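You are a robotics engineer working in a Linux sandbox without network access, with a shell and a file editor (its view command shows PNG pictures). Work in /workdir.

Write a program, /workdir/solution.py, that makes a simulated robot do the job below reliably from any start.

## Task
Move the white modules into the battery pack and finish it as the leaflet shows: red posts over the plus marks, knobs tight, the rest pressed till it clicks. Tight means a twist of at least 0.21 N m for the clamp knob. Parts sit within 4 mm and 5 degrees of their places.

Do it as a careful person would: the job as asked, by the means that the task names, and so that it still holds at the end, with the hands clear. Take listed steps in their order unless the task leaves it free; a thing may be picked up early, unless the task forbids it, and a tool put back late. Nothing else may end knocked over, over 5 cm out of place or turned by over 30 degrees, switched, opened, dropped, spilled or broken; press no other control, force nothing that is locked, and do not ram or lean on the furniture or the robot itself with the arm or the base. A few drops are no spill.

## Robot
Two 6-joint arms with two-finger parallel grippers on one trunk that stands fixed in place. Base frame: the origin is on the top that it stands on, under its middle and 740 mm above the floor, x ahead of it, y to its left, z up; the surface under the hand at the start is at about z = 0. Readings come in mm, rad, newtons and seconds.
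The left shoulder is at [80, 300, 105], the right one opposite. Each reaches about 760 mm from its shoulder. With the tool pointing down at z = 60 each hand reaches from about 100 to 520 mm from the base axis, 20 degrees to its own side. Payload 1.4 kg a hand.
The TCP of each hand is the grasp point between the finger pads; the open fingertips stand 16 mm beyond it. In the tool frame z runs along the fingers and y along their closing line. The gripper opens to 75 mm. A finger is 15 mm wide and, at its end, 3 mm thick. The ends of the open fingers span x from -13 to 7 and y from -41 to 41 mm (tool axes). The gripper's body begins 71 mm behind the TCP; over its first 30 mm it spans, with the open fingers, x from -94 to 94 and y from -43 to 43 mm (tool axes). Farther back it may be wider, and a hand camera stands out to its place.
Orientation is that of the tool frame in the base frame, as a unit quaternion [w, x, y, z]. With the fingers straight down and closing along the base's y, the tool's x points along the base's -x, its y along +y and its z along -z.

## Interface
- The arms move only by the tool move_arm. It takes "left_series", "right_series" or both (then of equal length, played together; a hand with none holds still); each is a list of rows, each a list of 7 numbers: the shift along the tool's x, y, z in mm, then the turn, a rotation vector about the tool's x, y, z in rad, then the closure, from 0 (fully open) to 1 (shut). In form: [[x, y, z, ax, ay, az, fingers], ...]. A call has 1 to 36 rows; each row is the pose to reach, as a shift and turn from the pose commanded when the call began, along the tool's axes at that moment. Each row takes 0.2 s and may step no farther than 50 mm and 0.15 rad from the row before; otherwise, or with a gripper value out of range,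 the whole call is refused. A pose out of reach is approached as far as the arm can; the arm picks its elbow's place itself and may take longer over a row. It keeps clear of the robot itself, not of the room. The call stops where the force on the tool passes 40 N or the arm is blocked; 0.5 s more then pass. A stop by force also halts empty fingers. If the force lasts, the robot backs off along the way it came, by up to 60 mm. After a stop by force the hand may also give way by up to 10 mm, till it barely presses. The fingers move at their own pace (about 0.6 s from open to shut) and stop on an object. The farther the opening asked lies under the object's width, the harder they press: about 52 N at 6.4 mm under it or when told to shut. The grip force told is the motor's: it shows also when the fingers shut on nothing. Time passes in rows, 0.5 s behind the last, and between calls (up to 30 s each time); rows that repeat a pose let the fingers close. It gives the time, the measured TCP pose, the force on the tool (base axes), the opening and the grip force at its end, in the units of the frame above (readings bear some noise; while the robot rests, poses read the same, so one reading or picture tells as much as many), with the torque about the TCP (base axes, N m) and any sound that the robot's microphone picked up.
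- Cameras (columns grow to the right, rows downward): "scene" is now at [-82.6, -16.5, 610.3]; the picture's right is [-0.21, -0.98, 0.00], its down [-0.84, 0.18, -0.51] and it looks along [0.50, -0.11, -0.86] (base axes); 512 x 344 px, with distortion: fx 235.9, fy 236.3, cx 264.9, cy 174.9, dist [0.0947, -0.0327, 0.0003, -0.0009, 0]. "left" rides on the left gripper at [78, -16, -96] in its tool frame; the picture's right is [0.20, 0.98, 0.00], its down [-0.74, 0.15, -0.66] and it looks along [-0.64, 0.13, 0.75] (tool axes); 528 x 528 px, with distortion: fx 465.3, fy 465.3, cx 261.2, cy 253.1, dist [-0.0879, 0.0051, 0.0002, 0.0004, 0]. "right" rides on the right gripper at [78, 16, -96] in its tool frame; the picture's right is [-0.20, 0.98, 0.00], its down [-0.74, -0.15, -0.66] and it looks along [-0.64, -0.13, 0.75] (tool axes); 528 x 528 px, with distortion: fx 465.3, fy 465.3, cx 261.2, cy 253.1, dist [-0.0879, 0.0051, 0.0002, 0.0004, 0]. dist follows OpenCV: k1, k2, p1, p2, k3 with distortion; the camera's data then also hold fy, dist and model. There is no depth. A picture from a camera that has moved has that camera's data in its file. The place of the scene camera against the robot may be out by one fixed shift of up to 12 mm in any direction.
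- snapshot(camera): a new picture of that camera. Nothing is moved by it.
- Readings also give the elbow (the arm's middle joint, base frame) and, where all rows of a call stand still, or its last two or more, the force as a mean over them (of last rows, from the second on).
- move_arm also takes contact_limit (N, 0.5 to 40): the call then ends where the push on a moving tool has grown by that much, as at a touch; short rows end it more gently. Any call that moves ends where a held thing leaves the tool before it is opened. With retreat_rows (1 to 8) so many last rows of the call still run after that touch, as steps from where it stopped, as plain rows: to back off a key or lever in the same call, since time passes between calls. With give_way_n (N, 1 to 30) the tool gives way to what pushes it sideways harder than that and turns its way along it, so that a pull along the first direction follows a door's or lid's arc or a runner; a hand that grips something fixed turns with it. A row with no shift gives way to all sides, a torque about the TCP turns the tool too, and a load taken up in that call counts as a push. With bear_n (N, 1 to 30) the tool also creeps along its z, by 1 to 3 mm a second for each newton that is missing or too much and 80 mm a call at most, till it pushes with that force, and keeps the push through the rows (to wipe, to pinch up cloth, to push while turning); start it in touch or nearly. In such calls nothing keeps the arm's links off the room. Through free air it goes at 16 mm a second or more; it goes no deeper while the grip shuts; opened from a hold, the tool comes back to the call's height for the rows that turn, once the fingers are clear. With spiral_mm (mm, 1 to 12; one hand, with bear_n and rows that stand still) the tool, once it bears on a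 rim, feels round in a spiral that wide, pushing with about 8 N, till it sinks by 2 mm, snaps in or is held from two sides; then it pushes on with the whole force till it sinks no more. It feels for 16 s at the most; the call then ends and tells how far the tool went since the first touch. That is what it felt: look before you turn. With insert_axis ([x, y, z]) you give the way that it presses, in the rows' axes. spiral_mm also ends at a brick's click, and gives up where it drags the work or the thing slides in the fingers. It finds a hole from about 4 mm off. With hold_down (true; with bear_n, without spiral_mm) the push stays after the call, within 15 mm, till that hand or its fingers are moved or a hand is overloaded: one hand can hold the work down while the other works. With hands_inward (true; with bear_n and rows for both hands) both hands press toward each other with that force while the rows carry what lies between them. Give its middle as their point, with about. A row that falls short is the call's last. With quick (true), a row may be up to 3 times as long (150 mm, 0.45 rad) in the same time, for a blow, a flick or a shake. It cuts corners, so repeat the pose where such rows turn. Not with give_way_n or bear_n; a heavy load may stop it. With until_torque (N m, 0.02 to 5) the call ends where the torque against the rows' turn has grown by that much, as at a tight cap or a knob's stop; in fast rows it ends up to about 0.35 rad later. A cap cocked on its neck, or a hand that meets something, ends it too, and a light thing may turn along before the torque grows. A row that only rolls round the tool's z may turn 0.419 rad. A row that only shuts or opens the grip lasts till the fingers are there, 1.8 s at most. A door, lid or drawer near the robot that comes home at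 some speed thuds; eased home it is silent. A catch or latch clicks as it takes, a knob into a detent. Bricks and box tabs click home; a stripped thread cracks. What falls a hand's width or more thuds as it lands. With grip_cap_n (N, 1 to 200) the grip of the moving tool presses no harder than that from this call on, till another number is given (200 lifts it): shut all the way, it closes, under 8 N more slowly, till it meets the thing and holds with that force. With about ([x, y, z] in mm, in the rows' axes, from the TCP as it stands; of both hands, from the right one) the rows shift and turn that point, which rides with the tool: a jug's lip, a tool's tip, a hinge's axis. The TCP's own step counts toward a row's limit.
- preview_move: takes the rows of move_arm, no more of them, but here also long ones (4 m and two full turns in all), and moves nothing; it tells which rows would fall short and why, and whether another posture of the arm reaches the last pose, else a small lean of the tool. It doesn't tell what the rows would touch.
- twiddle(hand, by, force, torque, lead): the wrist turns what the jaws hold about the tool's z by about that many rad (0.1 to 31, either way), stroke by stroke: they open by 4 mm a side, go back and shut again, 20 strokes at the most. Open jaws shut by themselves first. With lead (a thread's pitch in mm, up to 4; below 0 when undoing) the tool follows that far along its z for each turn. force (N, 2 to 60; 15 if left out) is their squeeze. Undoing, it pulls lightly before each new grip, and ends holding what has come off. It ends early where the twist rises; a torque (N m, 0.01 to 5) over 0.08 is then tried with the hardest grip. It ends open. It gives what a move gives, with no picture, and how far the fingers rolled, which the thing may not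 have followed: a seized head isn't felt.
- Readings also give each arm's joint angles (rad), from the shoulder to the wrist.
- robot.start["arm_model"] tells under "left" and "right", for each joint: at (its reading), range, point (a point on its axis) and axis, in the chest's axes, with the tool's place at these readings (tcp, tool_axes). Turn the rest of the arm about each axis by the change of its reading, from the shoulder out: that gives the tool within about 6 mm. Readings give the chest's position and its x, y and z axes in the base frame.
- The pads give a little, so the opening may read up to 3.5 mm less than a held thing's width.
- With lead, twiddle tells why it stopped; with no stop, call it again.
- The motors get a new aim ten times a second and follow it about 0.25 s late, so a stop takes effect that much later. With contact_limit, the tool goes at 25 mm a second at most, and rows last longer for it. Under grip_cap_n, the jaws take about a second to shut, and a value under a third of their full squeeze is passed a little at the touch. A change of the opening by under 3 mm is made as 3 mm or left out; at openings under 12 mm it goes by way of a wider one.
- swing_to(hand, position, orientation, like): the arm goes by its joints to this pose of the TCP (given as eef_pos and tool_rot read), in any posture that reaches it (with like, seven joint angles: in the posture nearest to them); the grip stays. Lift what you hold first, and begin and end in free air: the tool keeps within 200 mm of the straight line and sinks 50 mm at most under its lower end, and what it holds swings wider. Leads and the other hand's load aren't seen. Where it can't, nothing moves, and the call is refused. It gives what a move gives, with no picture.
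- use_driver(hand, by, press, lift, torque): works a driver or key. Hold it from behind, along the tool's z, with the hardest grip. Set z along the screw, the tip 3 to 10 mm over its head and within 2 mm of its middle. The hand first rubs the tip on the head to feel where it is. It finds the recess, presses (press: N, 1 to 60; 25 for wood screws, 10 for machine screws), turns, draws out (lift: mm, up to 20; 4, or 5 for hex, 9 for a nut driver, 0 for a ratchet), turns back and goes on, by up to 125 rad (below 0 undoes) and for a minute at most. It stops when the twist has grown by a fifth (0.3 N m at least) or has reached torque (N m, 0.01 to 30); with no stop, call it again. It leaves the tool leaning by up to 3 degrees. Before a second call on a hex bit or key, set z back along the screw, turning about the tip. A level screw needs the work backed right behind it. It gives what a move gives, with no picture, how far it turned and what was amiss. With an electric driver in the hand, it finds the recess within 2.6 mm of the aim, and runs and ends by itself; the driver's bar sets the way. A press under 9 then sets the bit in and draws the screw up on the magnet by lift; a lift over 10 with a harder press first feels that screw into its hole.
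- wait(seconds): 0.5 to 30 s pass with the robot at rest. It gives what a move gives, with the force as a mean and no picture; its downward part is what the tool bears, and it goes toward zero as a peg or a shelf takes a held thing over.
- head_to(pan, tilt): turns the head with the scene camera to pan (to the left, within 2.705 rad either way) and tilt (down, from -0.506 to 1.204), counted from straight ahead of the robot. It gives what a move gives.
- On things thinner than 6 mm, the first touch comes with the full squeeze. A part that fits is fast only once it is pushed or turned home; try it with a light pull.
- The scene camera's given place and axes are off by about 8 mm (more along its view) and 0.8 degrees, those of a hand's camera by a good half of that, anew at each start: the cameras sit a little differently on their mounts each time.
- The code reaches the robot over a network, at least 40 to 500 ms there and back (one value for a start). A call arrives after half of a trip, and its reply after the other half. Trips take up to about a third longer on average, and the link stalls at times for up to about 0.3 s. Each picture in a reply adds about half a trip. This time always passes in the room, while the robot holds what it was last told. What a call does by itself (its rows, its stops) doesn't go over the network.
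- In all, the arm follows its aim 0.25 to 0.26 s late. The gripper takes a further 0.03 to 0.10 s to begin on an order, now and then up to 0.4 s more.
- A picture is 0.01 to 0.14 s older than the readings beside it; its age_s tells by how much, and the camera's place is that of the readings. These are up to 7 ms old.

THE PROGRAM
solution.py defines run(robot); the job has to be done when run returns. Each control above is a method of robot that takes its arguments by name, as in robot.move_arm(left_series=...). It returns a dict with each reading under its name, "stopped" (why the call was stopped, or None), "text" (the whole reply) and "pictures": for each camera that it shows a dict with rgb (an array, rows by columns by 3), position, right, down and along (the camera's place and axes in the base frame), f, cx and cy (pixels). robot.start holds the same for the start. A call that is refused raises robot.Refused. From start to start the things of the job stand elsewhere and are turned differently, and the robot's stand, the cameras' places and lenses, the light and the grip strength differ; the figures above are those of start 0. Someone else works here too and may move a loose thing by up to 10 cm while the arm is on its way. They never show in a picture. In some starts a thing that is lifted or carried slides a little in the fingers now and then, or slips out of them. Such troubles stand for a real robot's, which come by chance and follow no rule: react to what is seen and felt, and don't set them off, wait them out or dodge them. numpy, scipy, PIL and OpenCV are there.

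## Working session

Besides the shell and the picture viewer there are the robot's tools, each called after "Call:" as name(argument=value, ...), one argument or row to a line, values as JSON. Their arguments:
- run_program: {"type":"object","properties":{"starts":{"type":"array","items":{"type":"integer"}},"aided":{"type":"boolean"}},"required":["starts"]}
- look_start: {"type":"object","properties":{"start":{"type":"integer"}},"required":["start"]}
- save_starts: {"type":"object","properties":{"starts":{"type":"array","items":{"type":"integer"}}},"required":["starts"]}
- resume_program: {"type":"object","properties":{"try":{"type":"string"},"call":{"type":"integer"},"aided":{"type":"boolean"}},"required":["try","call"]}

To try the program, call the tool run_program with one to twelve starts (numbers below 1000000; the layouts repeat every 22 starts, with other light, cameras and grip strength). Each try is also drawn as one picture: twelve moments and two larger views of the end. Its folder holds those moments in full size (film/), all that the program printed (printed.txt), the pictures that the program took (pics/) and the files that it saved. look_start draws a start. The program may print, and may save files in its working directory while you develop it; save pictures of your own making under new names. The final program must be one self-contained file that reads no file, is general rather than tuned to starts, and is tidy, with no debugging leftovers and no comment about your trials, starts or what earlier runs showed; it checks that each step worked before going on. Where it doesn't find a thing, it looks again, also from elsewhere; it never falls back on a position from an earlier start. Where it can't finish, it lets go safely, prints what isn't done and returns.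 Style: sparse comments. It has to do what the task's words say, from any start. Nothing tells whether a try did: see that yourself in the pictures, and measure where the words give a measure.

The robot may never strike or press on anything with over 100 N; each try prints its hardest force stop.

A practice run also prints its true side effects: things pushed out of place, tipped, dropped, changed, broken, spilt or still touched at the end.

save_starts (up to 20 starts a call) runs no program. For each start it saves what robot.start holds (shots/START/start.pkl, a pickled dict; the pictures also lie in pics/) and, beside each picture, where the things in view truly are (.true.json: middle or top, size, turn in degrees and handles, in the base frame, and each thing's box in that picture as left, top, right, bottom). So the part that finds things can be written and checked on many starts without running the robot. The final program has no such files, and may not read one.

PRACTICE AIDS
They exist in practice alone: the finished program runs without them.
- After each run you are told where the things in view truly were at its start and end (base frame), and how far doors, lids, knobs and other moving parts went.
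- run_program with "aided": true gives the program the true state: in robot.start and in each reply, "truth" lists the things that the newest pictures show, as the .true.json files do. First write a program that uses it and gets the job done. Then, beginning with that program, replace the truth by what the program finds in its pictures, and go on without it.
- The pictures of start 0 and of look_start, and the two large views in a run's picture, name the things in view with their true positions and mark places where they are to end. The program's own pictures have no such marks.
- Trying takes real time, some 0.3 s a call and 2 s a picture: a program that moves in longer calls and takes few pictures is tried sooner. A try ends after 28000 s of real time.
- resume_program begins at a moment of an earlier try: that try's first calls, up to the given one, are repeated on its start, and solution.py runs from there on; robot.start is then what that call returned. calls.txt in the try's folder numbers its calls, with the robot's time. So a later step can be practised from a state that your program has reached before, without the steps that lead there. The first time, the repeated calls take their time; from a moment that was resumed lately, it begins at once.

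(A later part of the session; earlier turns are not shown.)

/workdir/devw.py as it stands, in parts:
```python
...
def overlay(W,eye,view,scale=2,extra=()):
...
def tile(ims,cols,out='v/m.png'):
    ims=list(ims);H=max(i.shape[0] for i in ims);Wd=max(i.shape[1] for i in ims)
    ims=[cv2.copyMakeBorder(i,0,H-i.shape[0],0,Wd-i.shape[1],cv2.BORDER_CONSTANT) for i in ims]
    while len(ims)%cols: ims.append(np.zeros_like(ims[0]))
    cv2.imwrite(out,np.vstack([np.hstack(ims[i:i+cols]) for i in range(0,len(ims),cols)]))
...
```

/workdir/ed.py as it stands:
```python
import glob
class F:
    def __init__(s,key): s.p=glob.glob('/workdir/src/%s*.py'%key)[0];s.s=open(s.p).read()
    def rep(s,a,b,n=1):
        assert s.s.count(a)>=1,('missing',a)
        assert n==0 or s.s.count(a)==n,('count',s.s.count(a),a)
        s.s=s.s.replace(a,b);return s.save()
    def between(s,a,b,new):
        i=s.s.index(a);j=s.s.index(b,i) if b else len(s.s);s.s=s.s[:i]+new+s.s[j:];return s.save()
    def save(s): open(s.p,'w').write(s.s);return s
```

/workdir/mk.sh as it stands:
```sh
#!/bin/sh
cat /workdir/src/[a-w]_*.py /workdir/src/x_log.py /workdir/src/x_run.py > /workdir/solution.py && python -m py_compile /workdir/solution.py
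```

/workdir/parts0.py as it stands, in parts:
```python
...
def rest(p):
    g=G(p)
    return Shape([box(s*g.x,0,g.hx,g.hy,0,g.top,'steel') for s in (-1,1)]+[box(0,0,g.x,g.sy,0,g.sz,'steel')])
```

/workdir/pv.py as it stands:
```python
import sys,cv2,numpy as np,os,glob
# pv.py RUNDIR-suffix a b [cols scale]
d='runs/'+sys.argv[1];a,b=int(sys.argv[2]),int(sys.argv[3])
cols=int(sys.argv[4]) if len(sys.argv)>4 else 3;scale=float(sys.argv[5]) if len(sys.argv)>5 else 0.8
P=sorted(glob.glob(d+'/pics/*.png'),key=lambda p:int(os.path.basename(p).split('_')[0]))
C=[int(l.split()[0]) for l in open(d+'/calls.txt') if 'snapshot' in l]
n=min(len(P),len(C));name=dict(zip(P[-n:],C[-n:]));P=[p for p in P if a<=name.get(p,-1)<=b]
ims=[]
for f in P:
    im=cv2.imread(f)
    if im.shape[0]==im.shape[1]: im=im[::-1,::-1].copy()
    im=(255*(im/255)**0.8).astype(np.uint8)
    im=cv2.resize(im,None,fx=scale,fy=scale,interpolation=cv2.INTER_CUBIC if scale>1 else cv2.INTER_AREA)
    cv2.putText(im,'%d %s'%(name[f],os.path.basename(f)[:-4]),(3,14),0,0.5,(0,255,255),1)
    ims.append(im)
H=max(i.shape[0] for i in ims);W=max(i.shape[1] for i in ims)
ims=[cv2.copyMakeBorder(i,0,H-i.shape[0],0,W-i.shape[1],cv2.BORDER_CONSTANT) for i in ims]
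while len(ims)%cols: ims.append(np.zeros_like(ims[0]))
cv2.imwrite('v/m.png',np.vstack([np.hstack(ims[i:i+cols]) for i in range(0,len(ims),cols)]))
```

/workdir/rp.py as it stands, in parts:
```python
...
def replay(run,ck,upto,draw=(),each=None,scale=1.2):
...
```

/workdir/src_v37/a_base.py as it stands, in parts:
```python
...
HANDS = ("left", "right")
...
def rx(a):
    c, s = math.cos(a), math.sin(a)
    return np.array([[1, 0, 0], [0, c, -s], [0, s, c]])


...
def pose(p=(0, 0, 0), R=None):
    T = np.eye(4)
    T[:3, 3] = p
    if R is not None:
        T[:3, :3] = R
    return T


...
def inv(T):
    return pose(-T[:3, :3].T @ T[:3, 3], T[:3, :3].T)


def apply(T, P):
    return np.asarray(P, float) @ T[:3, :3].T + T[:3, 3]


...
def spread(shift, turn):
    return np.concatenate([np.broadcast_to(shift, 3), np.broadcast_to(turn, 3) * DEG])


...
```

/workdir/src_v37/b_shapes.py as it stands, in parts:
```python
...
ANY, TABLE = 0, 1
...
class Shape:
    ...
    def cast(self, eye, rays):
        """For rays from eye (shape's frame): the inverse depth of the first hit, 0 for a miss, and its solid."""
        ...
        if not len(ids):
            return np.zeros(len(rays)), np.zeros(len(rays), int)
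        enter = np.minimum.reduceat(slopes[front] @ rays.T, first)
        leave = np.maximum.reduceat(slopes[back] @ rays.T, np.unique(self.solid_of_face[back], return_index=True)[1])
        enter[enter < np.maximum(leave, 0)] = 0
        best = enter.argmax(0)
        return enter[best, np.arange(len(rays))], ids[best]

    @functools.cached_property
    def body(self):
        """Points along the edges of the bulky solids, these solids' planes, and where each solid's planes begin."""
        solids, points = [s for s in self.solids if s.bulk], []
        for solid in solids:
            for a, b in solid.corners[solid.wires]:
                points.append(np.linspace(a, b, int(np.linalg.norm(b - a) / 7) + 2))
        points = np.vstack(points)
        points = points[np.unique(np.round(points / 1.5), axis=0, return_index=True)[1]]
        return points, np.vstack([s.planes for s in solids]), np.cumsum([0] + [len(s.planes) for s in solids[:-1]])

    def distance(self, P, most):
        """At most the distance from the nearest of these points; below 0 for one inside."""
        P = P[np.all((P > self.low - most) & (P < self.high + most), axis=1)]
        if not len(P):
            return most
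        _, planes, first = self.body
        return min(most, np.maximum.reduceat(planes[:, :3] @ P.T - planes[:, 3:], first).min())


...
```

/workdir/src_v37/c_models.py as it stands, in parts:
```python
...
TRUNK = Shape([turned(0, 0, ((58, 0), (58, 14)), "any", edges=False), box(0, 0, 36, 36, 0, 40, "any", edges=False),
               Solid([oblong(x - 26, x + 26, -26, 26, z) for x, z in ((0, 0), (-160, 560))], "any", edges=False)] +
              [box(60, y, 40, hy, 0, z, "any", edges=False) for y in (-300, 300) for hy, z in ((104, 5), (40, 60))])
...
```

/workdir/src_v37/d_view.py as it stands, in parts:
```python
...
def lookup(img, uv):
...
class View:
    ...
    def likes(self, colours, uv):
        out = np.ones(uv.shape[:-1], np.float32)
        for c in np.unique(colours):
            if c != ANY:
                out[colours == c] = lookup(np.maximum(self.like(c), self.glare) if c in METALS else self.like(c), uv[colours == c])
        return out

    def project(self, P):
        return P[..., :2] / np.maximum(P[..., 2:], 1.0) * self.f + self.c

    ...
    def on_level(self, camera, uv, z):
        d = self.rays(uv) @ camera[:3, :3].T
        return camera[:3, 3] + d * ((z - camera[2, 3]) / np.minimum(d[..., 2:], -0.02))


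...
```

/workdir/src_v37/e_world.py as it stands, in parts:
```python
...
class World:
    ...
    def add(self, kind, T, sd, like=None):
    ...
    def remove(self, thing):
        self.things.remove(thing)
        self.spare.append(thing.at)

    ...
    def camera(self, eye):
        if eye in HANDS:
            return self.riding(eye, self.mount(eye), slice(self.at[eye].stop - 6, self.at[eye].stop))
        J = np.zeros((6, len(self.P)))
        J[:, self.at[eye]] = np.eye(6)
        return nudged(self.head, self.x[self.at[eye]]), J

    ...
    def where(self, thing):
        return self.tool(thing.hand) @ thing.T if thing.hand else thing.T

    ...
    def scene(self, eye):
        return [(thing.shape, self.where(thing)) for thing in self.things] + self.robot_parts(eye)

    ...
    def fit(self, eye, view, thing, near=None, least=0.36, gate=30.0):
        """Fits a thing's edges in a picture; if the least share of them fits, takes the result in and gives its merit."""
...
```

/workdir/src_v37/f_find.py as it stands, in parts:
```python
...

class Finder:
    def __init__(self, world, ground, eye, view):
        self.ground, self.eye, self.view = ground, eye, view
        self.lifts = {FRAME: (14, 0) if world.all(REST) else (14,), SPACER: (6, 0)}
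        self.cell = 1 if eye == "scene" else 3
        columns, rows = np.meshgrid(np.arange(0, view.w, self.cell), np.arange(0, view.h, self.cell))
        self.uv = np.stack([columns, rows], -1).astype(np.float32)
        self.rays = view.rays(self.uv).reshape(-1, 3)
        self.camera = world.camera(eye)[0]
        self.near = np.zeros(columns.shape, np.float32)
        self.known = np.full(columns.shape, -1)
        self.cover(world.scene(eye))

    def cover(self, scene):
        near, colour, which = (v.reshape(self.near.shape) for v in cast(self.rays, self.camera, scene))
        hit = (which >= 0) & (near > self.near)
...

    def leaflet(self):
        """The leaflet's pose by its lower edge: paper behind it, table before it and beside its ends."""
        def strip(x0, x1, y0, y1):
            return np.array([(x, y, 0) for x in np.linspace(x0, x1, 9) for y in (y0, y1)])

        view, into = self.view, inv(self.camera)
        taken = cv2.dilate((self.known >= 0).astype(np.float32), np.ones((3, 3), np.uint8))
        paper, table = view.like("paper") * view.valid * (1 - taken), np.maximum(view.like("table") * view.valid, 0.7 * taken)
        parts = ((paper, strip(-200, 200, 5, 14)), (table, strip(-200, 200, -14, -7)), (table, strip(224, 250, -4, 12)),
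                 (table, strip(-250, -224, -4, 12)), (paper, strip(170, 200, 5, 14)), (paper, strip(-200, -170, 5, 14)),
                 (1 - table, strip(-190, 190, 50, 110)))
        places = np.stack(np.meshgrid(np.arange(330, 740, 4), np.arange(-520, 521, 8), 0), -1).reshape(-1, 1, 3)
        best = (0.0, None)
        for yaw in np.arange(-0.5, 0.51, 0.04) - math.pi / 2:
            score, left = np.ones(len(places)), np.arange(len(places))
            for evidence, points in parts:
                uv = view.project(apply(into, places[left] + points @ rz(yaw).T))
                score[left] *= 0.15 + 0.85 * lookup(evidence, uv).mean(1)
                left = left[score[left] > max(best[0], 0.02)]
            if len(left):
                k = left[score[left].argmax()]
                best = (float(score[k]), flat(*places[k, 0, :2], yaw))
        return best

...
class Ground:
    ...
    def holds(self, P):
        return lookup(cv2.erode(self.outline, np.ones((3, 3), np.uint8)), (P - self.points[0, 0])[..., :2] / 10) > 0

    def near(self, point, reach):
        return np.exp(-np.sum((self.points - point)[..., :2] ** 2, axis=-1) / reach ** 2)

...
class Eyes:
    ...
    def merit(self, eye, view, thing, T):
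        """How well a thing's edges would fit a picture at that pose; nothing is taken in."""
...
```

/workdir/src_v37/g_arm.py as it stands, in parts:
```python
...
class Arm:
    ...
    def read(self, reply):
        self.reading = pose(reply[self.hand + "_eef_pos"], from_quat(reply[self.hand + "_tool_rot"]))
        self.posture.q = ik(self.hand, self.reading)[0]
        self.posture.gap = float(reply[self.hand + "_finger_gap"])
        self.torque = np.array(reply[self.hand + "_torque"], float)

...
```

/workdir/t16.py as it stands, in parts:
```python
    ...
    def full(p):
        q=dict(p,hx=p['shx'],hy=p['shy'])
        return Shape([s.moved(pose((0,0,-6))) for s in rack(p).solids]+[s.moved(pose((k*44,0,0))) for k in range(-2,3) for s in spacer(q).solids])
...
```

View /workdir/v/m1.png

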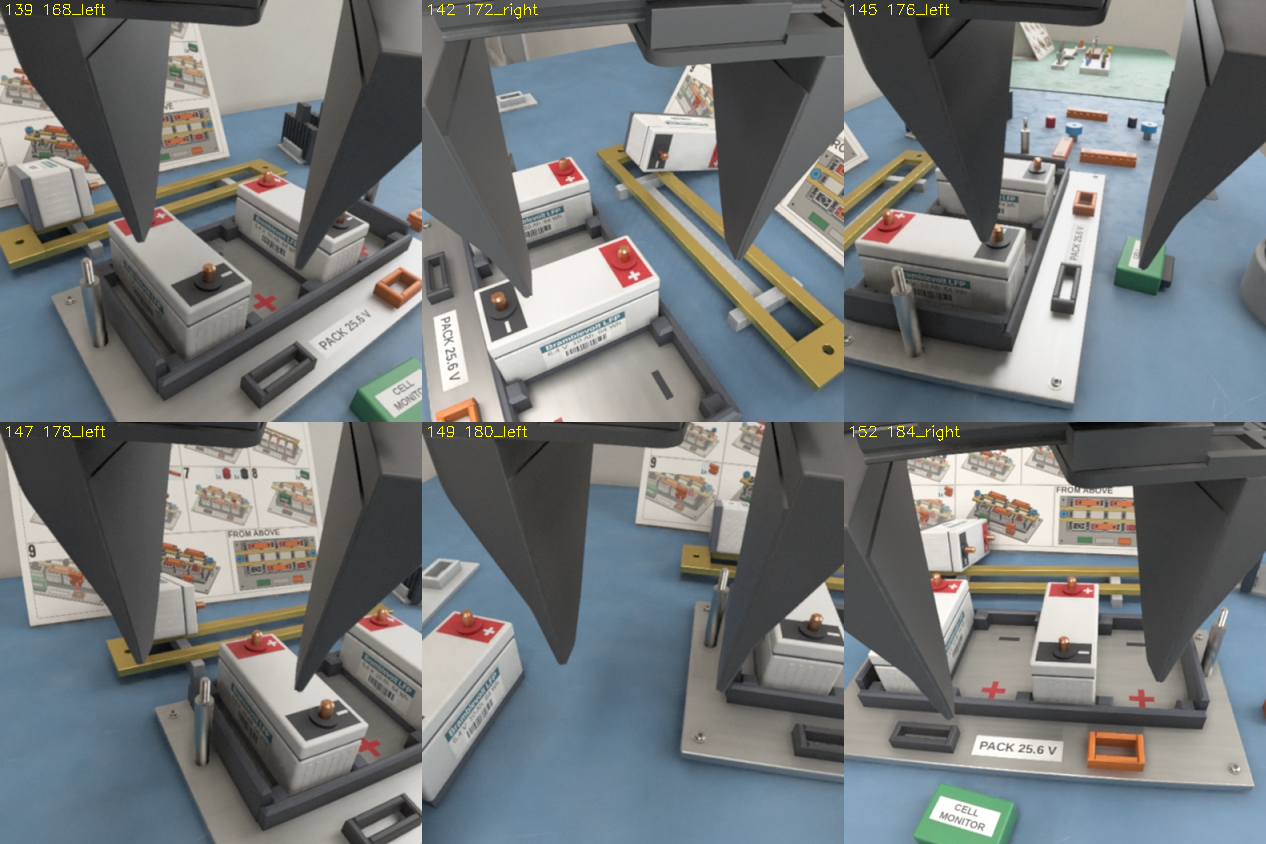

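```bash
cd /workdir; export OMP_NUM_THREADS=1 OPENBLAS_NUM_THREADS=1; awk '$1>=375 && $1<=480' runs/037_start38/dbg.txt | cut -c1-170; echo; awk '$1>=1755 && $1<=1845' runs/037_start30/dbg.txt | cut -c1-170;  python pv.py 037_start38 390 425 4 0.6
```

```text
378 ---
378 costs [0.7]
378 pick clamp frame left lean 16 gap 74 [518.8 139.3  13.7] 
386 at grasp [-0.4 0.6 -0.2 | -0.1 -0.1 -0.1] gap 53.4 54
388 ---
388 put clamp frame [ 0.  0. 68.] lean 16 [362.1 140.6  67.9]
389 DROP clamp frame row 6 at [472.8 126.  128. ]
389 TROUBLE forced drop
389 ---
392 search ['clamp frame'] [460. 130.   0.]
392 costs [0.6]
392 pick clamp frame left lean 16 gap 74 [527.  201.1  14. ] 
400 at grasp [0.4 -0.1 -0.6 | -0.0 -0.1 0.0] gap 53.4 54
402 ---
402 put clamp frame [ 0.  0. 68.] lean 16 [362.2 140.6  67.8]
404 load 0.50 [-8.8 0.1 3.8 | 0.6 4.9 -0.1]
408 helper 0.51 [1.0 0.0 -0.2 | 0.9 -0.1 -0.1]
414 over [0.8 0.3 18.9 | 0.1 -0.1 0.0] down [-1.2 3.3 0.5 | 0.9 0.0 -0.2] []
415 press 8 [358.5 156.8  86.1] []
415 depth 0.6
420 sees True 0.58 [-2.9 -0.3 -1.2 | 0.1 0.6 0.0]
420 sits [0.3 -2.9 -1.2 | -0.6 0.1 0.0]
420 ---
420 costs [3.4, 3.4]
421 pick clamp knob right lean 0 gap 49 [ 277.3 -197.3    0. ] 
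429 at grasp [-0.3 -0.2 0.9 | 0.1 0.1 0.0] gap 28.5 28.7
431 ---
431 put clamp knob None lean 0 [130. -70.   0.]
432 KEYS {'heard': 'thud'}
432 DROP clamp knob row 14 at [154.  -78.7 118.5]
432 TROUBLE forced drop
432 ---
435 search ['clamp knob'] [150. -80.   0.]
435 costs [3.4, 0.5]
436 pick clamp knob left lean 0 gap 49 [ 199.  -105.2    0. ] 
445 at grasp [0.2 0.3 0.8 | -0.0 0.2 0.1] gap 28.5 28.7
447 ---
447 put clamp knob [-160.     0.    82.3] lean 0 [360.5 300.3  82. ]
454 over [-0.1 0.3 4.9 | 0.0 0.0 0.1] down [1.3 -0.0 1.6 | 0.0 -0.2 -0.4] []
455 STOPPED stopped in row 3 (left hand): the torque grew by the amount asked
457 thread -6.6819575431163205 rise 0.04304439133869664
461 sees True 0.39 [0.0 -0.0 0.1 | 0.1 0.0 0.0]
461 ---
461 costs [4.2]
462 pick clamp knob right lean 12 gap 49 [ 498.1 -395.     0.1] 
465 sees True 0.50 [0.5 1.1 3.2 | 1.3 0.3 -1.5]
470 at grasp [-0.6 0.9 -0.7 | -0.3 0.1 -0.3] gap 28.2 28.7
472 ---
472 put clamp knob [160.    0.   82.3] lean 13 [363.6 -19.8  82.2]
473 KEYS {'heard': 'thud'}
473 DROP clamp knob row 6 at [ 493.6 -366.5  105.3]
473 TROUBLE forced drop
473 ---
476 search ['clamp knob'] [ 490. -370.    0.]
476 costs [4.2]
476 pick clamp knob right lean 12 gap 49 [ 495.4 -393.5    0. ] 

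1755 helper 0.74 [-0.5 -0.0 -0.0 | 0.1 -0.1 0.0]
1760 over [0.5 0.0 18.2 | -0.1 0.0 0.0] down [1.4 1.2 4.2 | 0.5 -0.4 0.2] []
1761 press 8 [301.9 -51.3  86.5] []
1761 depth 6.3
1762 TROUBLE the clamp frame has shifted in the fingers
1764 ---
1764 TROUBLE no way was found for the clamp frame
1764 ---
1764 TROUBLE no way was found for the clamp frame
1764 ---
1764 TROUBLE no way was found for the clamp frame
1764 ---
1764 TROUBLE no way was found for the clamp frame
1764 STEP FAILED clamp frame
1765 ---
1765 costs [0.4, 1.4]
1766 pick clamp knob right lean 0 gap 49 [ 245.4 -375.3    0. ] 
1774 at grasp [0.7 0.8 0.5 | 0.0 -0.1 -0.1] gap 28.0 28.7
1776 ---
1776 put clamp knob [160.    0.   82.3] lean 0 [ 298.5 -206.8   82.3]
1781 load 0.36 [0.2 0.0 0.0 | -0.1 0.3 -0.0]
1787 over [0.4 1.5 10.1 | 0.9 0.1 -0.0] down [-0.5 1.5 9.1 | 0.9 0.2 0.1] []
1789 thread -224.12794385444917 rise 5.99551596673507
1791 KEYS {'right hand out of reach, approached as far as the arm can': 'row 22 (row 22: joint 6 at its end (1 is at the shoulder); short by 5.0 mm and 0.105 rad)'}
1792 TROUBLE row 1 steps farther than a row can; nothing moved
1793 ---
1793 put clamp knob None lean 1 [ 210. -420.    0.]
1794 KEYS {'heard': 'thud'}
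1794 DROP clamp knob row 4 at [ 282.7 -294.4  121.7]
1794 TROUBLE forced drop
1794 ---
1797 search ['clamp knob'] [ 310. -300.    0.]
1797 costs [2.1]
1797 pick clamp knob right lean 0 gap 49 [ 108.4 -430.5    0.1] 
1805 at grasp [1.0 0.2 -0.1 | -0.0 0.0 0.1] gap 28.4 28.7
1807 ---
1807 put clamp knob [160.    0.   82.3] lean 1 [ 298.9 -206.8   82.3]
1808 DROP clamp knob row 4 at [ 112.1 -429.9  100.5]
1808 TROUBLE forced drop
1808 ---
1812 search ['clamp knob'] [ 120. -440.    0.]
1815 search ['clamp knob'] [  20. -450.    0.]
1815 costs [3.2]
1815 pick clamp knob right lean 0 gap 43 [ 109.5 -430.2    0. ] 
1823 at grasp [0.1 -0.3 -0.5 | -0.0 0.1 -0.0] gap 28.6 28.7
1825 ---
1825 put clamp knob [160.    0.   82.3] lean 0 [ 299.  -206.4   82.2]
1827 load 0.34 [0.0 0.1 -0.1 | -0.1 0.0 0.0]
1829 load 0.31 [0.2 0.1 -0.0 | -0.1 0.3 0.0]
1835 over [-0.4 -2.0 10.7 | -0.8 0.1 -0.0] down [-0.0 -2.0 9.7 | -1.1 0.1 -0.0] []
1837 thread -187.84914889754336 rise 5.072213915821607
1839 KEYS {'right hand out of reach, approached as far as the arm can': 'row 22 (row 22: joint 6 at its end (1 is at the shoulder); short by 6.0 mm and 0.105 rad)'}
1840 TROUBLE row 1 steps farther than a row can; nothing moved
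1841 ---
1841 put clamp knob None lean 0 [ 190. -410.    0.]
```

View /workdir/v/m.png

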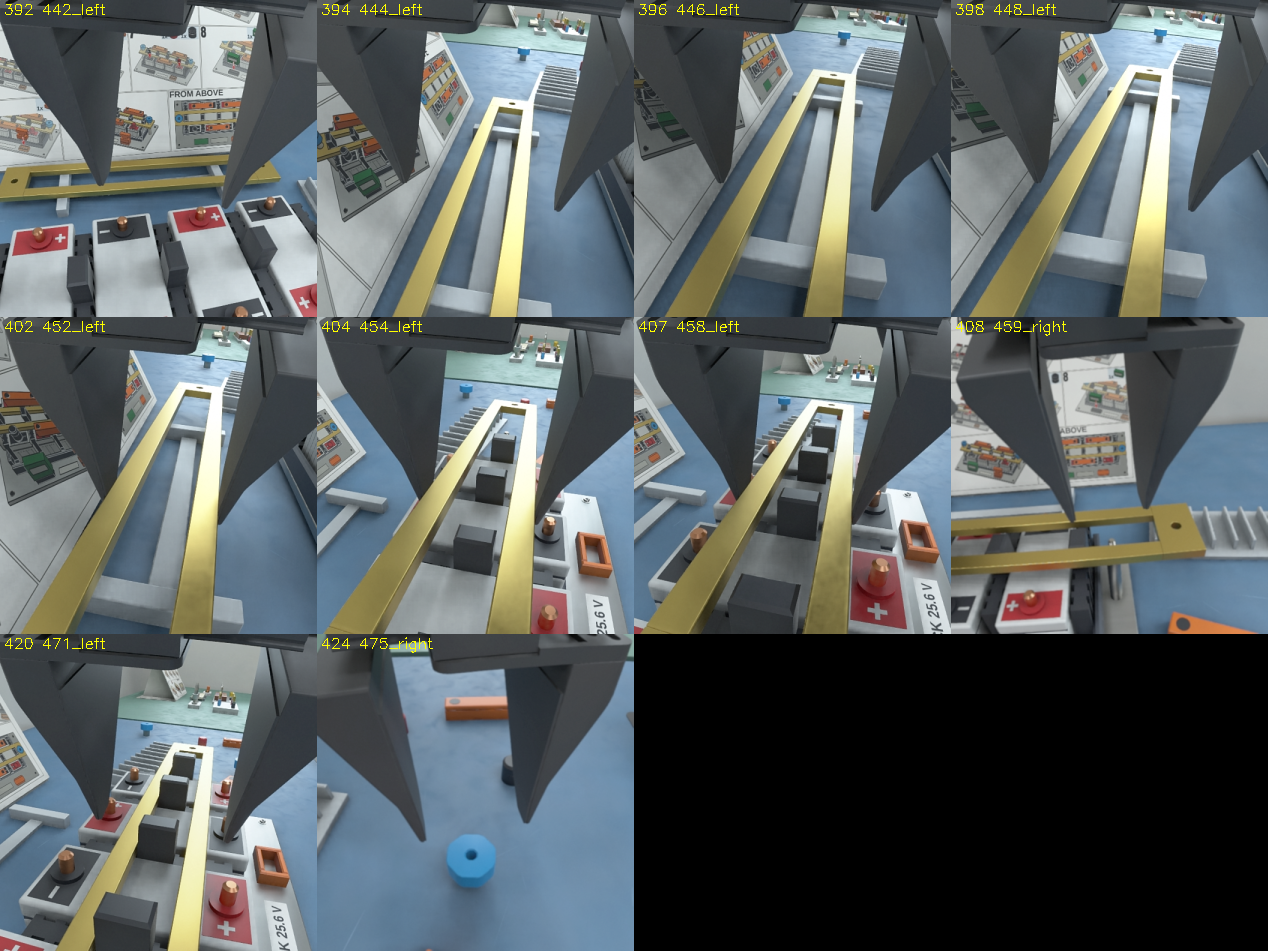

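```bash
cd /workdir; cat devw.py; cat > e2.py <<'EOF'
from ed import F
F('b').rep('''    def distance(self, P, most):''','''    @functools.cached_property
    def skin(self):
        """Points spread evenly over the surface, from its middle; the way each faces, and its colour."""
        size, rng, found = self.high - self.low, np.random.default_rng(0), []
        areas = size.prod() / size
        for axis, side in itertools.product(range(3), (-1, 1)):
            normal = side * np.eye(3)[axis]
            eye = self.middle + 3000 * normal
            rays = self.low + size * rng.random((int(400 * areas[axis] / areas.sum()), 3)) - eye
            near, solid = self.cast(eye, rays)
            found += [(*(eye + ray / w - self.middle), *normal, self.colours[k]) for ray, w, k in zip(rays, near, solid) if w > 0]
        found = rng.permutation(found)[:220].astype(np.float32)
        return found[:, :3], found[:, 3:6], found[:, 6].astype(int)

    def distance(self, P, most):''')
f=F('f')
f.rep('''        self.cover(world.scene(eye))

    def cover(self, scene):''','''        self.cover(world.scene(eye))
        self.rng, self.below = world.rng, [(thing.shape, thing.T) for thing in world.things if not thing.hand] + [(TRUNK, np.eye(4))]

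    def cover(self, scene):''')
f.rep('''    def leaflet(self):
        """The leaflet's pose''','''    def novelty(self, colours):
        """For each of these colours, how much better the cells fit it than what is known to be there."""
        uv, known = self.uv.reshape(-1, 2), self.known.ravel()
        expected = np.where(known >= 0, known, np.where(self.ground.holds(self.view.on_level(self.camera, uv, 0)), TABLE, ANY))
        usual = np.where(expected == ANY, 0.85, np.maximum(self.view.likes(expected, uv), 0.3))
        fits = {c: self.view.likes(np.full(len(uv), c), uv) if c != ANY else 0.5 for c in np.unique(colours)}
        return {c: ((fit - usual) * lookup(self.view.valid, uv)).reshape(self.near.shape).astype(np.float32) for c, fit in fits.items()}

    def explained(self, shape, R, centres, novelty):
        """For many poses of a shape (turns, middles): how much it accounts for, and how much that is of all that would show of it."""
        points, normals, colours = shape.skin
        R, centres = (self.camera[:3, :3].T @ R).astype(np.float32), apply(inv(self.camera), centres).astype(np.float32)
        Q = points @ R.transpose(0, 2, 1) + centres[:, None]
        depth = np.maximum(Q[..., 2], 60)
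        area = np.maximum(-np.sum(normals @ R.transpose(0, 2, 1) * Q, axis=2), 0) / depth ** 3
        uv = self.view.project(Q) / self.cell
        total, shows = 0.0, area * (lookup(self.near, uv) < 1 / (depth - 4))
        for c, evidence in novelty.items():
            total = total + np.sum(shows[:, colours == c] * lookup(evidence, uv[:, colours == c]), axis=1)
        return total, total / (area.sum(1) + 1e-12)

    def perched(self, kind):
        """Guesses for a part that has dropped onto other things: poses in which it could rest, bred by their fit."""
        shape, rng, rests = kind.shape, self.rng, np.array(kind.rests + kind.falls)[:, :3, :3]
        novelty = self.novelty(shape.skin[2])
        weight = cv2.GaussianBlur(sum(np.mean(shape.skin[2] == c) * e.clip(0) for c, e in novelty.items()), (0, 0), 2).astype(float) ** 3
        if weight.max() < 0.01:
            return []
        uv = rng.choice(self.uv.reshape(-1, 2), 2500, p=weight.ravel() / weight.sum())
        places = self.view.on_level(self.camera, uv, rng.uniform(5, 100, (len(uv), 1)))[:, :2]
        brood = np.column_stack([places, rng.uniform(0, 2 * math.pi, len(uv)), rng.integers(0, len(rests), len(uv))])
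        relief, kept = self.ground.relief(self.below), np.zeros((0, 4))
        for scale in 0.3 * 0.7 ** np.arange(8):
            brood = np.vstack([kept, brood + rng.normal(size=brood.shape) * scale * (shape.radius, shape.radius, 2, 0)])
            R, centres = settled(shape, Rotation.from_euler("z", brood[:, 2:3]).as_matrix() @ rests[brood[:, 3].astype(int)], brood[:, :2], relief)
            total, share = self.explained(shape, R, centres, novelty)
            total -= ~self.ground.holds(centres) | (centres[:, 2] > 125) | (np.linalg.norm(centres - self.camera[:3, 3], axis=1) > 600)
            order = np.argsort(-total)
            best = [order[brood[order, 3] == k][:60 // len(rests)] for k in range(len(rests))]
            kept = brood[np.concatenate(best)]
            brood = np.repeat(kept, 12, 0)
            brood[::6, 2:] = np.column_stack([brood[::6, 2] + rng.integers(0, 4, len(brood[::6])) * math.pi / 2, rng.integers(0, len(rests), len(brood[::6]))])
        return [(float(share[k]), pose(centres[k], R[k]) @ pose(-shape.middle)) for k, *_ in best if total[k] > 0.6 * total.max() > 0]

    def leaflet(self):
        """The leaflet's pose''')
f.rep('''class Finder:
''','''def settled(shape, R, places, relief):
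    """Lets a shape, turned by each R, sink onto the relief at each place: its turns and middles at rest."""
    slopes = np.stack(np.meshgrid(*[np.arange(-2, 3, dtype=np.float32)] * 2), -1).reshape(-1, 2)
    for step in (0.25, 0.09, 0.03):
        P = shape.skin[0][:150] @ R.transpose(0, 2, 1).astype(np.float32)
        need = relief(P[..., :2] + places[:, None]) - P[..., 2]
        heights = (need[:, None] - step * slopes @ P[..., :2].transpose(0, 2, 1)).max(2)
        a, b = step * slopes[(heights + step * np.abs(slopes).sum(1)).argmin(1)].T
        R = Rotation.from_rotvec(np.column_stack([np.arctan(b), -np.arctan(a), 0 * a])).as_matrix() @ R
    return R, np.column_stack([places, heights.min(1)])


class Finder:
''')
f.rep('''    def near(self, point, reach):''','''    def relief(self, scene):
        """A function that gives the height of the scene at places on the table."""
        low, high, far = self.points[0, 0, :2], self.points[-1, -1, :2], 30000.0
        grid = np.stack(np.meshgrid(*(np.arange(a, b, 2.5) for a, b in zip(low, high)), far), -1)[:, :, 0]
        near = cast(grid.reshape(-1, 3) * (1, -1, 1) / far, pose((0, 0, far), rx(math.pi)), scene)[0]
        heights = (far - 1 / near).reshape(grid.shape[:2]).astype(np.float32)
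        return lambda P: lookup(heights, (P - low) / 2.5)

    def near(self, point, reach):''')
EOF
python e2.py && ./mk.sh
cat > t74.py <<'EOF'
# t74.py RUN CK UPTO KIND calls...: perched guesses in these pictures
import sys;B=sys.argv[1:];sys.argv=['x']
exec(open('rp.py').read())
import time
kind=globals()[B[3]];calls=[int(a) for a in B[4:]];ims=[]
def each(n,job,R):
    if R.last[0]==n and n in calls:
        eye,view=R.last[1],R.view;t0=time.time()
        f=Finder(job.world,job.eyes.ground,eye,view);G=f.perched(kind);t1=time.time()-t0
        out=[]
        for s,T in G:
            t=job.world.add(kind,T,spread(8,8));m=job.eyes.merit(eye,view,t,T);job.world.remove(t);out.append((s+1.3*m,s,m,T))
        out.sort(key=lambda o:-o[0])
        for _,s,m,T in out: print(n,eye,'%.1fs score %.2f merit %.2f'%(t1,s,m),apply(T,kind.shape.middle),'up',T[2,:3])
        t=job.world.add(kind,out[0][3],spread(8,8)) if out else None
        im=overlay(job.world,eye,view,0.8);cv2.putText(im,str(n),(3,14),0,0.5,(0,255,255),1);ims.append(im)
        if t: job.world.remove(t)
replay(B[0],int(B[1]),int(B[2]),(),each)
tile(ims,3)
EOF
export OMP_NUM_THREADS=1 OPENBLAS_NUM_THREADS=1; time python t74.py 037_start30 136 153 MODULE 139 142 145 147 149 152
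```

```text
exec(open('fitgeo.py').read())
def world_from(r):
    W=World()
    for h in HANDS: W.arms[h].q=ik(h,reading(r,h))[0];W.arms[h].gap=r[h+'_finger_gap']
    return W
def overlay(W,eye,view,scale=2,extra=()):
    im=cv2.resize(np.clip(view.rgb,0,255).astype(np.uint8)[:,:,::-1].copy(),None,fx=scale,fy=scale,interpolation=cv2.INTER_CUBIC)
    C=W.camera(eye)[0];sc=W.scene(eye)
    for k,t in enumerate(W.things):
        E=Edges(view,C,sc,k,step=2.5 if eye=='scene' else 4,most=600)
        for p in E.uv: cv2.circle(im,(int((p[0]+0.5)*scale*16-8),int((p[1]+0.5)*scale*16-8)),10,(0,255,255),-1,cv2.LINE_AA,4)
    if eye in HANDS: im=im[::-1,::-1].copy()
    for t,txt in extra:
        p=view.project(apply(inv(C)@W.where(t),t.shape.middle))
        if eye in HANDS: p=np.array([view.w,view.h])-p
        cv2.putText(im,txt,(int(p[0]*scale)+8,int(p[1]*scale)-8),0,0.4,(0,255,0),1)
    return im
def tile(ims,cols,out='v/m.png'):
    ims=list(ims);H=max(i.shape[0] for i in ims);Wd=max(i.shape[1] for i in ims)
    ims=[cv2.copyMakeBorder(i,0,H-i.shape[0],0,Wd-i.shape[1],cv2.BORDER_CONSTANT) for i in ims]
    while len(ims)%cols: ims.append(np.zeros_like(ims[0]))
    cv2.imwrite(out,np.vstack([np.hstack(ims[i:i+cols]) for i in range(0,len(ims),cols)]))
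KN={'pack chassis':CHASSIS,'pack module':MODULE,'cooling spacer':SPACER,'clamp frame':FRAME,'clamp knob':KNOB,'busbar link':LINK}
def truth_pose(t):
    T=flat(*t['centre'][:2],t['yaw']*DEG,t['foot_top_z'][0])
    return T@pose((0,24,0)) if t['name']=='pack chassis' else T
def load_truth(s):
    out={}
    for c in ('scene','left','right'):
        d=json.load(open(f'shots/{s}/pics/000_{c}.true.json'))
        for t in d if isinstance(d,list) else d.get('things',d): out[tuple(t['centre'])]=t
    return list(out.values())
def add_truth(W,truth,sd=spread((0.4,0.4,0.1),(0.1,0.1,0.4))):
    for t in truth:
        if t['name'] in KN: W.add(KN[t['name']],truth_pose(t),sd)
139 search ['module'] [310.  10.   0.]
139 left 0.4s score 0.12 merit 0.21 [418.16  70.57  76.62] up [-0.26 -0.51  0.82]
139 left 0.4s score 0.05 merit 0.22 [492.64 156.24 120.69] up [-0.05 -0.55 -0.84]
139 left 0.4s score 0.10 merit 0.00 [355.41  84.02 101.51] up [ 0.61 -0.4  -0.68]
142 search ['module'] [360. -60.   0.]
142 right 0.5s score 0.04 merit 0.31 [495.07  40.48  85.3 ] up [ 0.55  0.83 -0.09]
142 right 0.5s score 0.06 merit 0.21 [473.81  45.72  69.14] up [0.3  0.4  0.87]
145 search ['module'] [220.  30.   0.]
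145 left 0.5s score 0.21 merit 0.26 [245.9   11.74  75.11] up [ 0.81  0.52 -0.25]
145 left 0.5s score 0.15 merit 0.27 [257.15  10.15  96.78] up [0.33 0.38 0.87]
145 left 0.5s score 0.15 merit 0.22 [271.62  41.21 103.85] up [-0.94  0.32  0.11]
147 search ['module'] [360.  80.   0.]
147 left 0.5s score 0.07 merit 0.44 [484.29  86.74  77.32] up [ 0.46 -0.88 -0.14]
147 left 0.5s score 0.01 merit 0.28 [163.09  48.86  39.64] up [-0.82  0.16 -0.54]
147 left 0.5s score 0.02 merit 0.24 [163.62  38.41  62.25] up [ 0.1   0.74 -0.66]
147 left 0.5s score 0.01 merit 0.22 [158.13  72.25  47.12] up [ 0.42 -0.1   0.9 ]
147 left 0.5s score 0.01 merit 0.00 [176.84  40.2   41.86] up [ 0.99  0.13 -0.03]
149 search ['module'] [230. 170.   0.]
149 left 0.4s score 0.09 merit 0.28 [357.23  83.83  91.11] up [0.83 0.4  0.39]
149 left 0.4s score 0.09 merit 0.22 [413.96 100.86  74.42] up [-0.03  0.55 -0.84]
149 left 0.4s score 0.15 merit 0.00 [398.38  92.11  77.45] up [-0.52  0.39  0.76]
149 left 0.4s score 0.07 merit 0.00 [331.5  107.69  98.96] up [-0.64  0.59 -0.49]
152 search ['module'] [250. -70.   0.]
152 costs [2.6]
152 right 0.5s score 0.15 merit 0.50 [356.    62.82 100.69] up [-0.88  0.47 -0.03]
152 right 0.5s score 0.17 merit 0.40 [445.22  81.57  46.52] up [1. 0. 0.]
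152 right 0.5s score 0.11 merit 0.39 [480.56  88.    77.42] up [ 0.33 -0.86 -0.39]
152 right 0.5s score 0.11 merit 0.37 [407.57  96.04  79.05] up [0.38 0.46 0.8 ]
152 right 0.5s score 0.08 merit 0.00 [400.91  90.97  68.41] up [0.41 0.76 0.5 ]
153 pick module left lean 20 gap 70 [194.36 294.09   0.04] 
real	0m8.388s
user	0m8.187s
sys	0m0.287s
```

```bash
cd /workdir; cat > e1.py <<'EOF'
s=open('t74.py').read()
s=s.replace("        if t: job.world.remove(t)","""        if t: job.world.remove(t)
        N=f.novelty(kind.shape.skin[2]);c=np.bincount(kind.shape.skin[2]).argmax();e=cv2.resize(N[c],im.shape[1::-1],interpolation=cv2.INTER_NEAREST)
        e=e[::-1,::-1] if eye in HANDS else e
        if os.environ.get('NOV'): ims.append((np.dstack([(-e).clip(0,1),e.clip(0,1),e.clip(0,1)])*255).astype(np.uint8))""").replace("tile(ims,3)","tile(ims,4 if os.environ.get('NOV') else 3)").replace("view,0.8)","view,0.7)")
open('t74.py','w').write(s)
EOF
python e1.py; export OMP_NUM_THREADS=1 OPENBLAS_NUM_THREADS=1; NOV=1 python t74.py 037_start30 136 153 MODULE 139 142 147 152 >/dev/null
```

```text
(no output)
```

View /workdir/v/m.png

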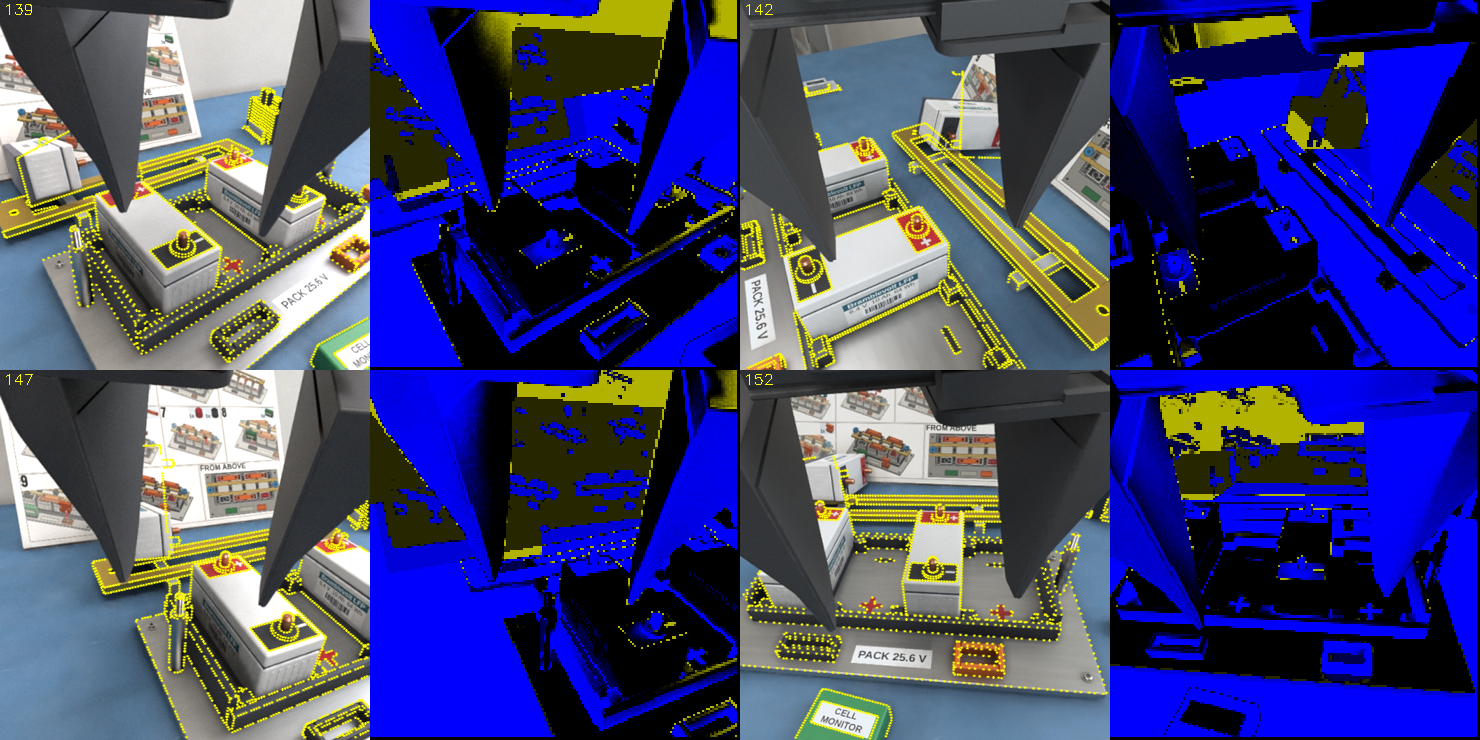

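```bash
cd /workdir; export OMP_NUM_THREADS=1 OPENBLAS_NUM_THREADS=1; awk '$1>=564 && $1<=590' runs/037_start38/dbg.txt | cut -c1-120;  awk '$1>=100 && $1<=125' runs/037_start10/dbg.txt | cut -c1-120; awk '$1>=187 && $1<=245' runs/037_start26/dbg.txt | cut -c1-120;  awk '$1>=746 && $1<=765' runs/037_start26/dbg.txt | cut -c1-120; awk '$1>=1201 && $1<=1225' runs/037_start26/dbg.txt | cut -c1-120; awk '$1>=964 && $1<=1020' runs/037_start30/dbg.txt | cut -c1-120
```

```text
564 DROP busbar link row 7 at [325.1 -51.  142.8]
564 TROUBLE forced drop
564 ---
567 search ['busbar link'] [320. -80.   0.]
570 search ['busbar link'] [340.  10.   0.]
573 search ['busbar link'] [250. -30.   0.]
575 search ['busbar link'] [420. -60.   0.]
577 search ['busbar link'] [ 320. -160.    0.]
580 search ['busbar link'] [ 30. 140.   0.]
580 costs [1.7]
581 pick busbar link right lean 30 gap 34 [ 264.5 -392.2   -0. ] 
588 at grasp [1.4 0.4 0.7 | -0.2 0.2 0.1] gap 19.2 19.8
590 ---
590 put busbar link [  0.  -43.   70.5] lean 30 [319.2 140.4  70.2]
100 DROP module row 14 at [276.  -27.9 108.2]
100 TROUBLE forced drop
100 ---
104 search ['module'] [270. -30.   0.]
107 search ['module'] [390. 150.   0.]
110 search ['module'] [ 180. -100.    0.]
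112 search ['module'] [350. -20.   0.]
115 search ['module'] [230.  50.   0.]
117 search ['module'] [410.  80.   0.]
117 costs [0.1, 0.1]
117 pick module left lean 10 gap 70 [439.6 251.2   0.2] 
124 at grasp [0.1 0.6 1.1 | -0.1 0.0 0.1] gap 49.8 50
187 DROP cooling spacer row 7 at [ 387.1 -234.5  123.3]
187 TROUBLE forced drop
187 ---
190 search ['cooling spacer'] [ 390. -230.    0.]
192 search ['cooling spacer'] [ 290. -260.    0.]
194 search ['cooling spacer'] [ 440. -300.    0.]
196 search ['cooling spacer'] [ 520. -370.    0.]
198 search ['cooling spacer'] [ 360. -140.    0.]
200 search ['cooling spacer'] [ 470. -190.    0.]
200 costs [0.9, 0.6, 0.5, 0.4]
200 pick cooling spacer right lean 10 gap 33 [ 474.3 -353.2    5.8] 
202 sees False False [0.0 0.0 0.0 | 0.0 0.0 0.0]
202 TROUBLE the cooling spacer is not where it was
202 ---
204 search ['cooling spacer'] [ 470. -320.    0.]
206 search ['cooling spacer'] [ 540. -350.    0.]
208 search ['cooling spacer'] [ 430. -410.    0.]
210 search ['cooling spacer'] [ 370. -280.    0.]
212 search ['cooling spacer'] [ 480. -380.    0.]
214 search ['cooling spacer'] [ 590. -290.    0.]
214 costs [0.9, 0.6, 1.2]
214 pick cooling spacer right lean 20 gap 33 [ 500.  -437.2    5.8] 
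221 at grasp [-1.3 0.2 -0.3 | 0.0 -0.0 -0.2] gap 12.4 13.4
223 ---
223 put cooling spacer [66.  0. 10.] lean 20 [ 253.8 -118.2   10. ]
224 KEYS {'heard': 'thud'}
224 DROP cooling spacer row 7 at [ 469.5 -317.6  123.9]
224 TROUBLE forced drop
224 ---
227 search ['cooling spacer'] [ 480. -340.    0.]
229 search ['cooling spacer'] [ 550. -350.    0.]
231 search ['cooling spacer'] [ 510. -430.    0.]
233 search ['cooling spacer'] [ 380. -270.    0.]
235 search ['cooling spacer'] [ 550. -270.    0.]
237 search ['cooling spacer'] [ 440. -300.    0.]
237 costs [0.9, 1.2]
237 pick cooling spacer right lean 20 gap 33 [ 512.8 -479.4    5.8] 
244 at grasp [0.1 -0.2 0.4 | -0.3 0.1 -0.2] gap 12.4 13.4
746 DROP clamp frame row 17 at [252.2 -50.9 115.8]
746 TROUBLE forced drop
746 ---
749 search ['clamp frame'] [250. -50.   0.]
751 search ['clamp frame'] [350. -40.   0.]
753 search ['clamp frame'] [160. -70.   0.]
757 search ['clamp frame'] [240.  40.   0.]
760 search ['clamp frame'] [ 270. -140.    0.]
764 search ['clamp frame'] [160.  20.   0.]
1201 DROP busbar link row 23 at [207.3 -51.7  99.3]
1201 TROUBLE forced drop
1203 ---
1205 search ['busbar link'] [210. -50.   0.]
1207 search ['busbar link'] [ 110. -100.    0.]
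1209 search ['busbar link'] [320. -40.   0.]
1212 search ['busbar link'] [180.  30.   0.]
1215 search ['busbar link'] [ 230. -140.    0.]
1218 search ['busbar link'] [270.  40.   0.]
1218 costs [0.1, 0.1]
1219 pick busbar link right lean 10 gap 40 [ 139.2 -476.9    0.3] 
964 DROP cooling spacer row 14 at [ 298.4 -173.5  103.1]
964 TROUBLE forced drop
964 ---
967 search ['cooling spacer'] [ 300. -180.    0.]
969 search ['cooling spacer'] [ 200. -220.    0.]
971 search ['cooling spacer'] [ 380. -150.    0.]
973 search ['cooling spacer'] [ 260. -100.    0.]
977 search ['cooling spacer'] [ -10. -300.    0.]
981 search ['cooling spacer'] [ 320. -270.    0.]
981 costs [0.3, 0.3, 0.3, 0.3]
981 pick cooling spacer right lean 10 gap 33 [ 474.7 -349.3    5.5] 
988 at grasp [-0.6 1.0 -0.7 | 0.1 0.0 -0.1] gap 12.4 13.4
990 ---
990 put cooling spacer [132.   0.  10.] lean 10 [ 300.2 -178.    10. ]
994 TROUBLE the right arm is held up
995 ---
995 put cooling spacer None lean 10 [110. 110.   0.]
996 DROP cooling spacer row 25 at [108.8 110.6  25.3]
996 TROUBLE forced drop
998 ---
1002 search ['cooling spacer'] [110. 110.   0.]
1004 search ['cooling spacer'] [40.  0.  0.]
1007 search ['cooling spacer'] [ 330. -180.    0.]
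1012 search ['cooling spacer'] [  0. 130.   0.]
1018 search ['cooling spacer'] [180. 180.   0.]
```

```bash
cd /workdir; export OMP_NUM_THREADS=1 OPENBLAS_NUM_THREADS=1; python t74.py 037_start38 564 581 LINK 567 570 573 577 | grep -v search; cp v/m.png v/a.png; python t74.py 037_start10 100 118 MODULE 104 110 112 115 | grep -v search; cp v/m.png v/b.png; python - <<'EOF'
import cv2,numpy as np
def row(p):
    a=cv2.imread(p);h=a.shape[0]//2;w=a.shape[1]//3
    return np.hstack([a[:h],a[h:,:w]])
cv2.imwrite('/workdir/v/m.png',np.vstack([row('/workdir/v/a.png'),row('/workdir/v/b.png')]))
EOF
```

```text
567 right 0.5s score 0.58 merit 0.67 [275.26 -21.32  18.84] up [0. 0. 1.]
567 right 0.5s score 0.58 merit 0.64 [275.71 -21.35  18.83] up [ 0.  0. -1.]
567 right 0.5s score 0.55 merit 0.58 [274.42 -20.46  19.73] up [0. 1. 0.]
570 left 0.4s score 0.64 merit 0.74 [274.63 -20.46  18.85] up [0. 0. 1.]
570 left 0.4s score 0.57 merit 0.72 [274.95 -20.71  18.84] up [ 0.  0. -1.]
570 left 0.4s score 0.52 merit 0.53 [273.5  -21.52  19.74] up [0. 1. 0.]
573 right 0.4s score 0.54 merit 0.63 [275.79 -20.06  18.84] up [0. 0. 1.]
573 right 0.4s score 0.51 merit 0.64 [277.44 -23.36  18.82] up [ 0.  0. -1.]
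573 right 0.4s score 0.48 merit 0.45 [275.29 -23.44  19.72] up [0. 1. 0.]
573 right 0.4s score 0.52 merit 0.39 [245.17 -33.47  45.44] up [-0.66  0.71 -0.24]
577 right 0.4s score 0.12 merit 0.48 [280.66 -15.43  18.91] up [0. 0. 1.]
577 right 0.4s score 0.09 merit 0.38 [279.6    5.91  46.15] up [-0.66  0.72  0.2 ]
577 right 0.4s score 0.09 merit 0.37 [257.2   -4.14  53.7 ] up [-1.  0.  0.]
577 right 0.4s score 0.15 merit 0.30 [258.63  23.92  25.73] up [-0.14 -0.16 -0.98]
580 costs [1.7]
581 pick busbar link right lean 30 gap 34 [ 264.53 -392.18   -0.05] 
104 right 0.4s score 0.33 merit 0.70 [289.77  54.25  58.95] up [-0.07  0.22  0.97]
104 right 0.4s score 0.49 merit 0.00 [321.67  64.01  47.89] up [ 0.92  0.32 -0.21]
104 right 0.4s score 0.22 merit 0.00 [277.07  21.17  67.98] up [0. 1. 0.]
110 right 0.4s score 0.05 merit 0.55 [224.27  51.13  81.65] up [-0.67  0.7   0.24]
110 right 0.4s score 0.07 merit 0.45 [225.38  46.19  95.2 ] up [0.26 0.77 0.58]
112 right 0.4s score 0.31 merit 0.00 [289.2    7.85  78.6 ] up [-0.02 -0.78 -0.63]
112 right 0.4s score 0.31 merit 0.00 [289.76   4.62  77.19] up [ 0.25  0.78 -0.58]
112 right 0.4s score 0.26 merit 0.00 [334.49  65.71  46.71] up [ 0.95  0.29 -0.14]
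115 left 0.4s score 0.38 merit 0.00 [330.42  50.59  47.17] up [0.93 0.36 0.02]
115 left 0.4s score 0.20 merit 0.00 [357.22  54.33  72.56] up [ 0.46 -0.89  0.02]
115 left 0.4s score 0.17 merit 0.00 [291.26  73.71  76.34] up [-0.8  -0.57  0.2 ]
115 left 0.4s score 0.17 merit 0.00 [292.96  77.64  96.36] up [ 0.76 -0.34  0.55]
115 left 0.4s score 0.14 merit 0.00 [271.22  57.24 117.39] up [-0.57  0.75  0.34]
117 costs [0.1, 0.1]
117 pick module left lean 10 gap 70 [439.58 251.19   0.16] 
```

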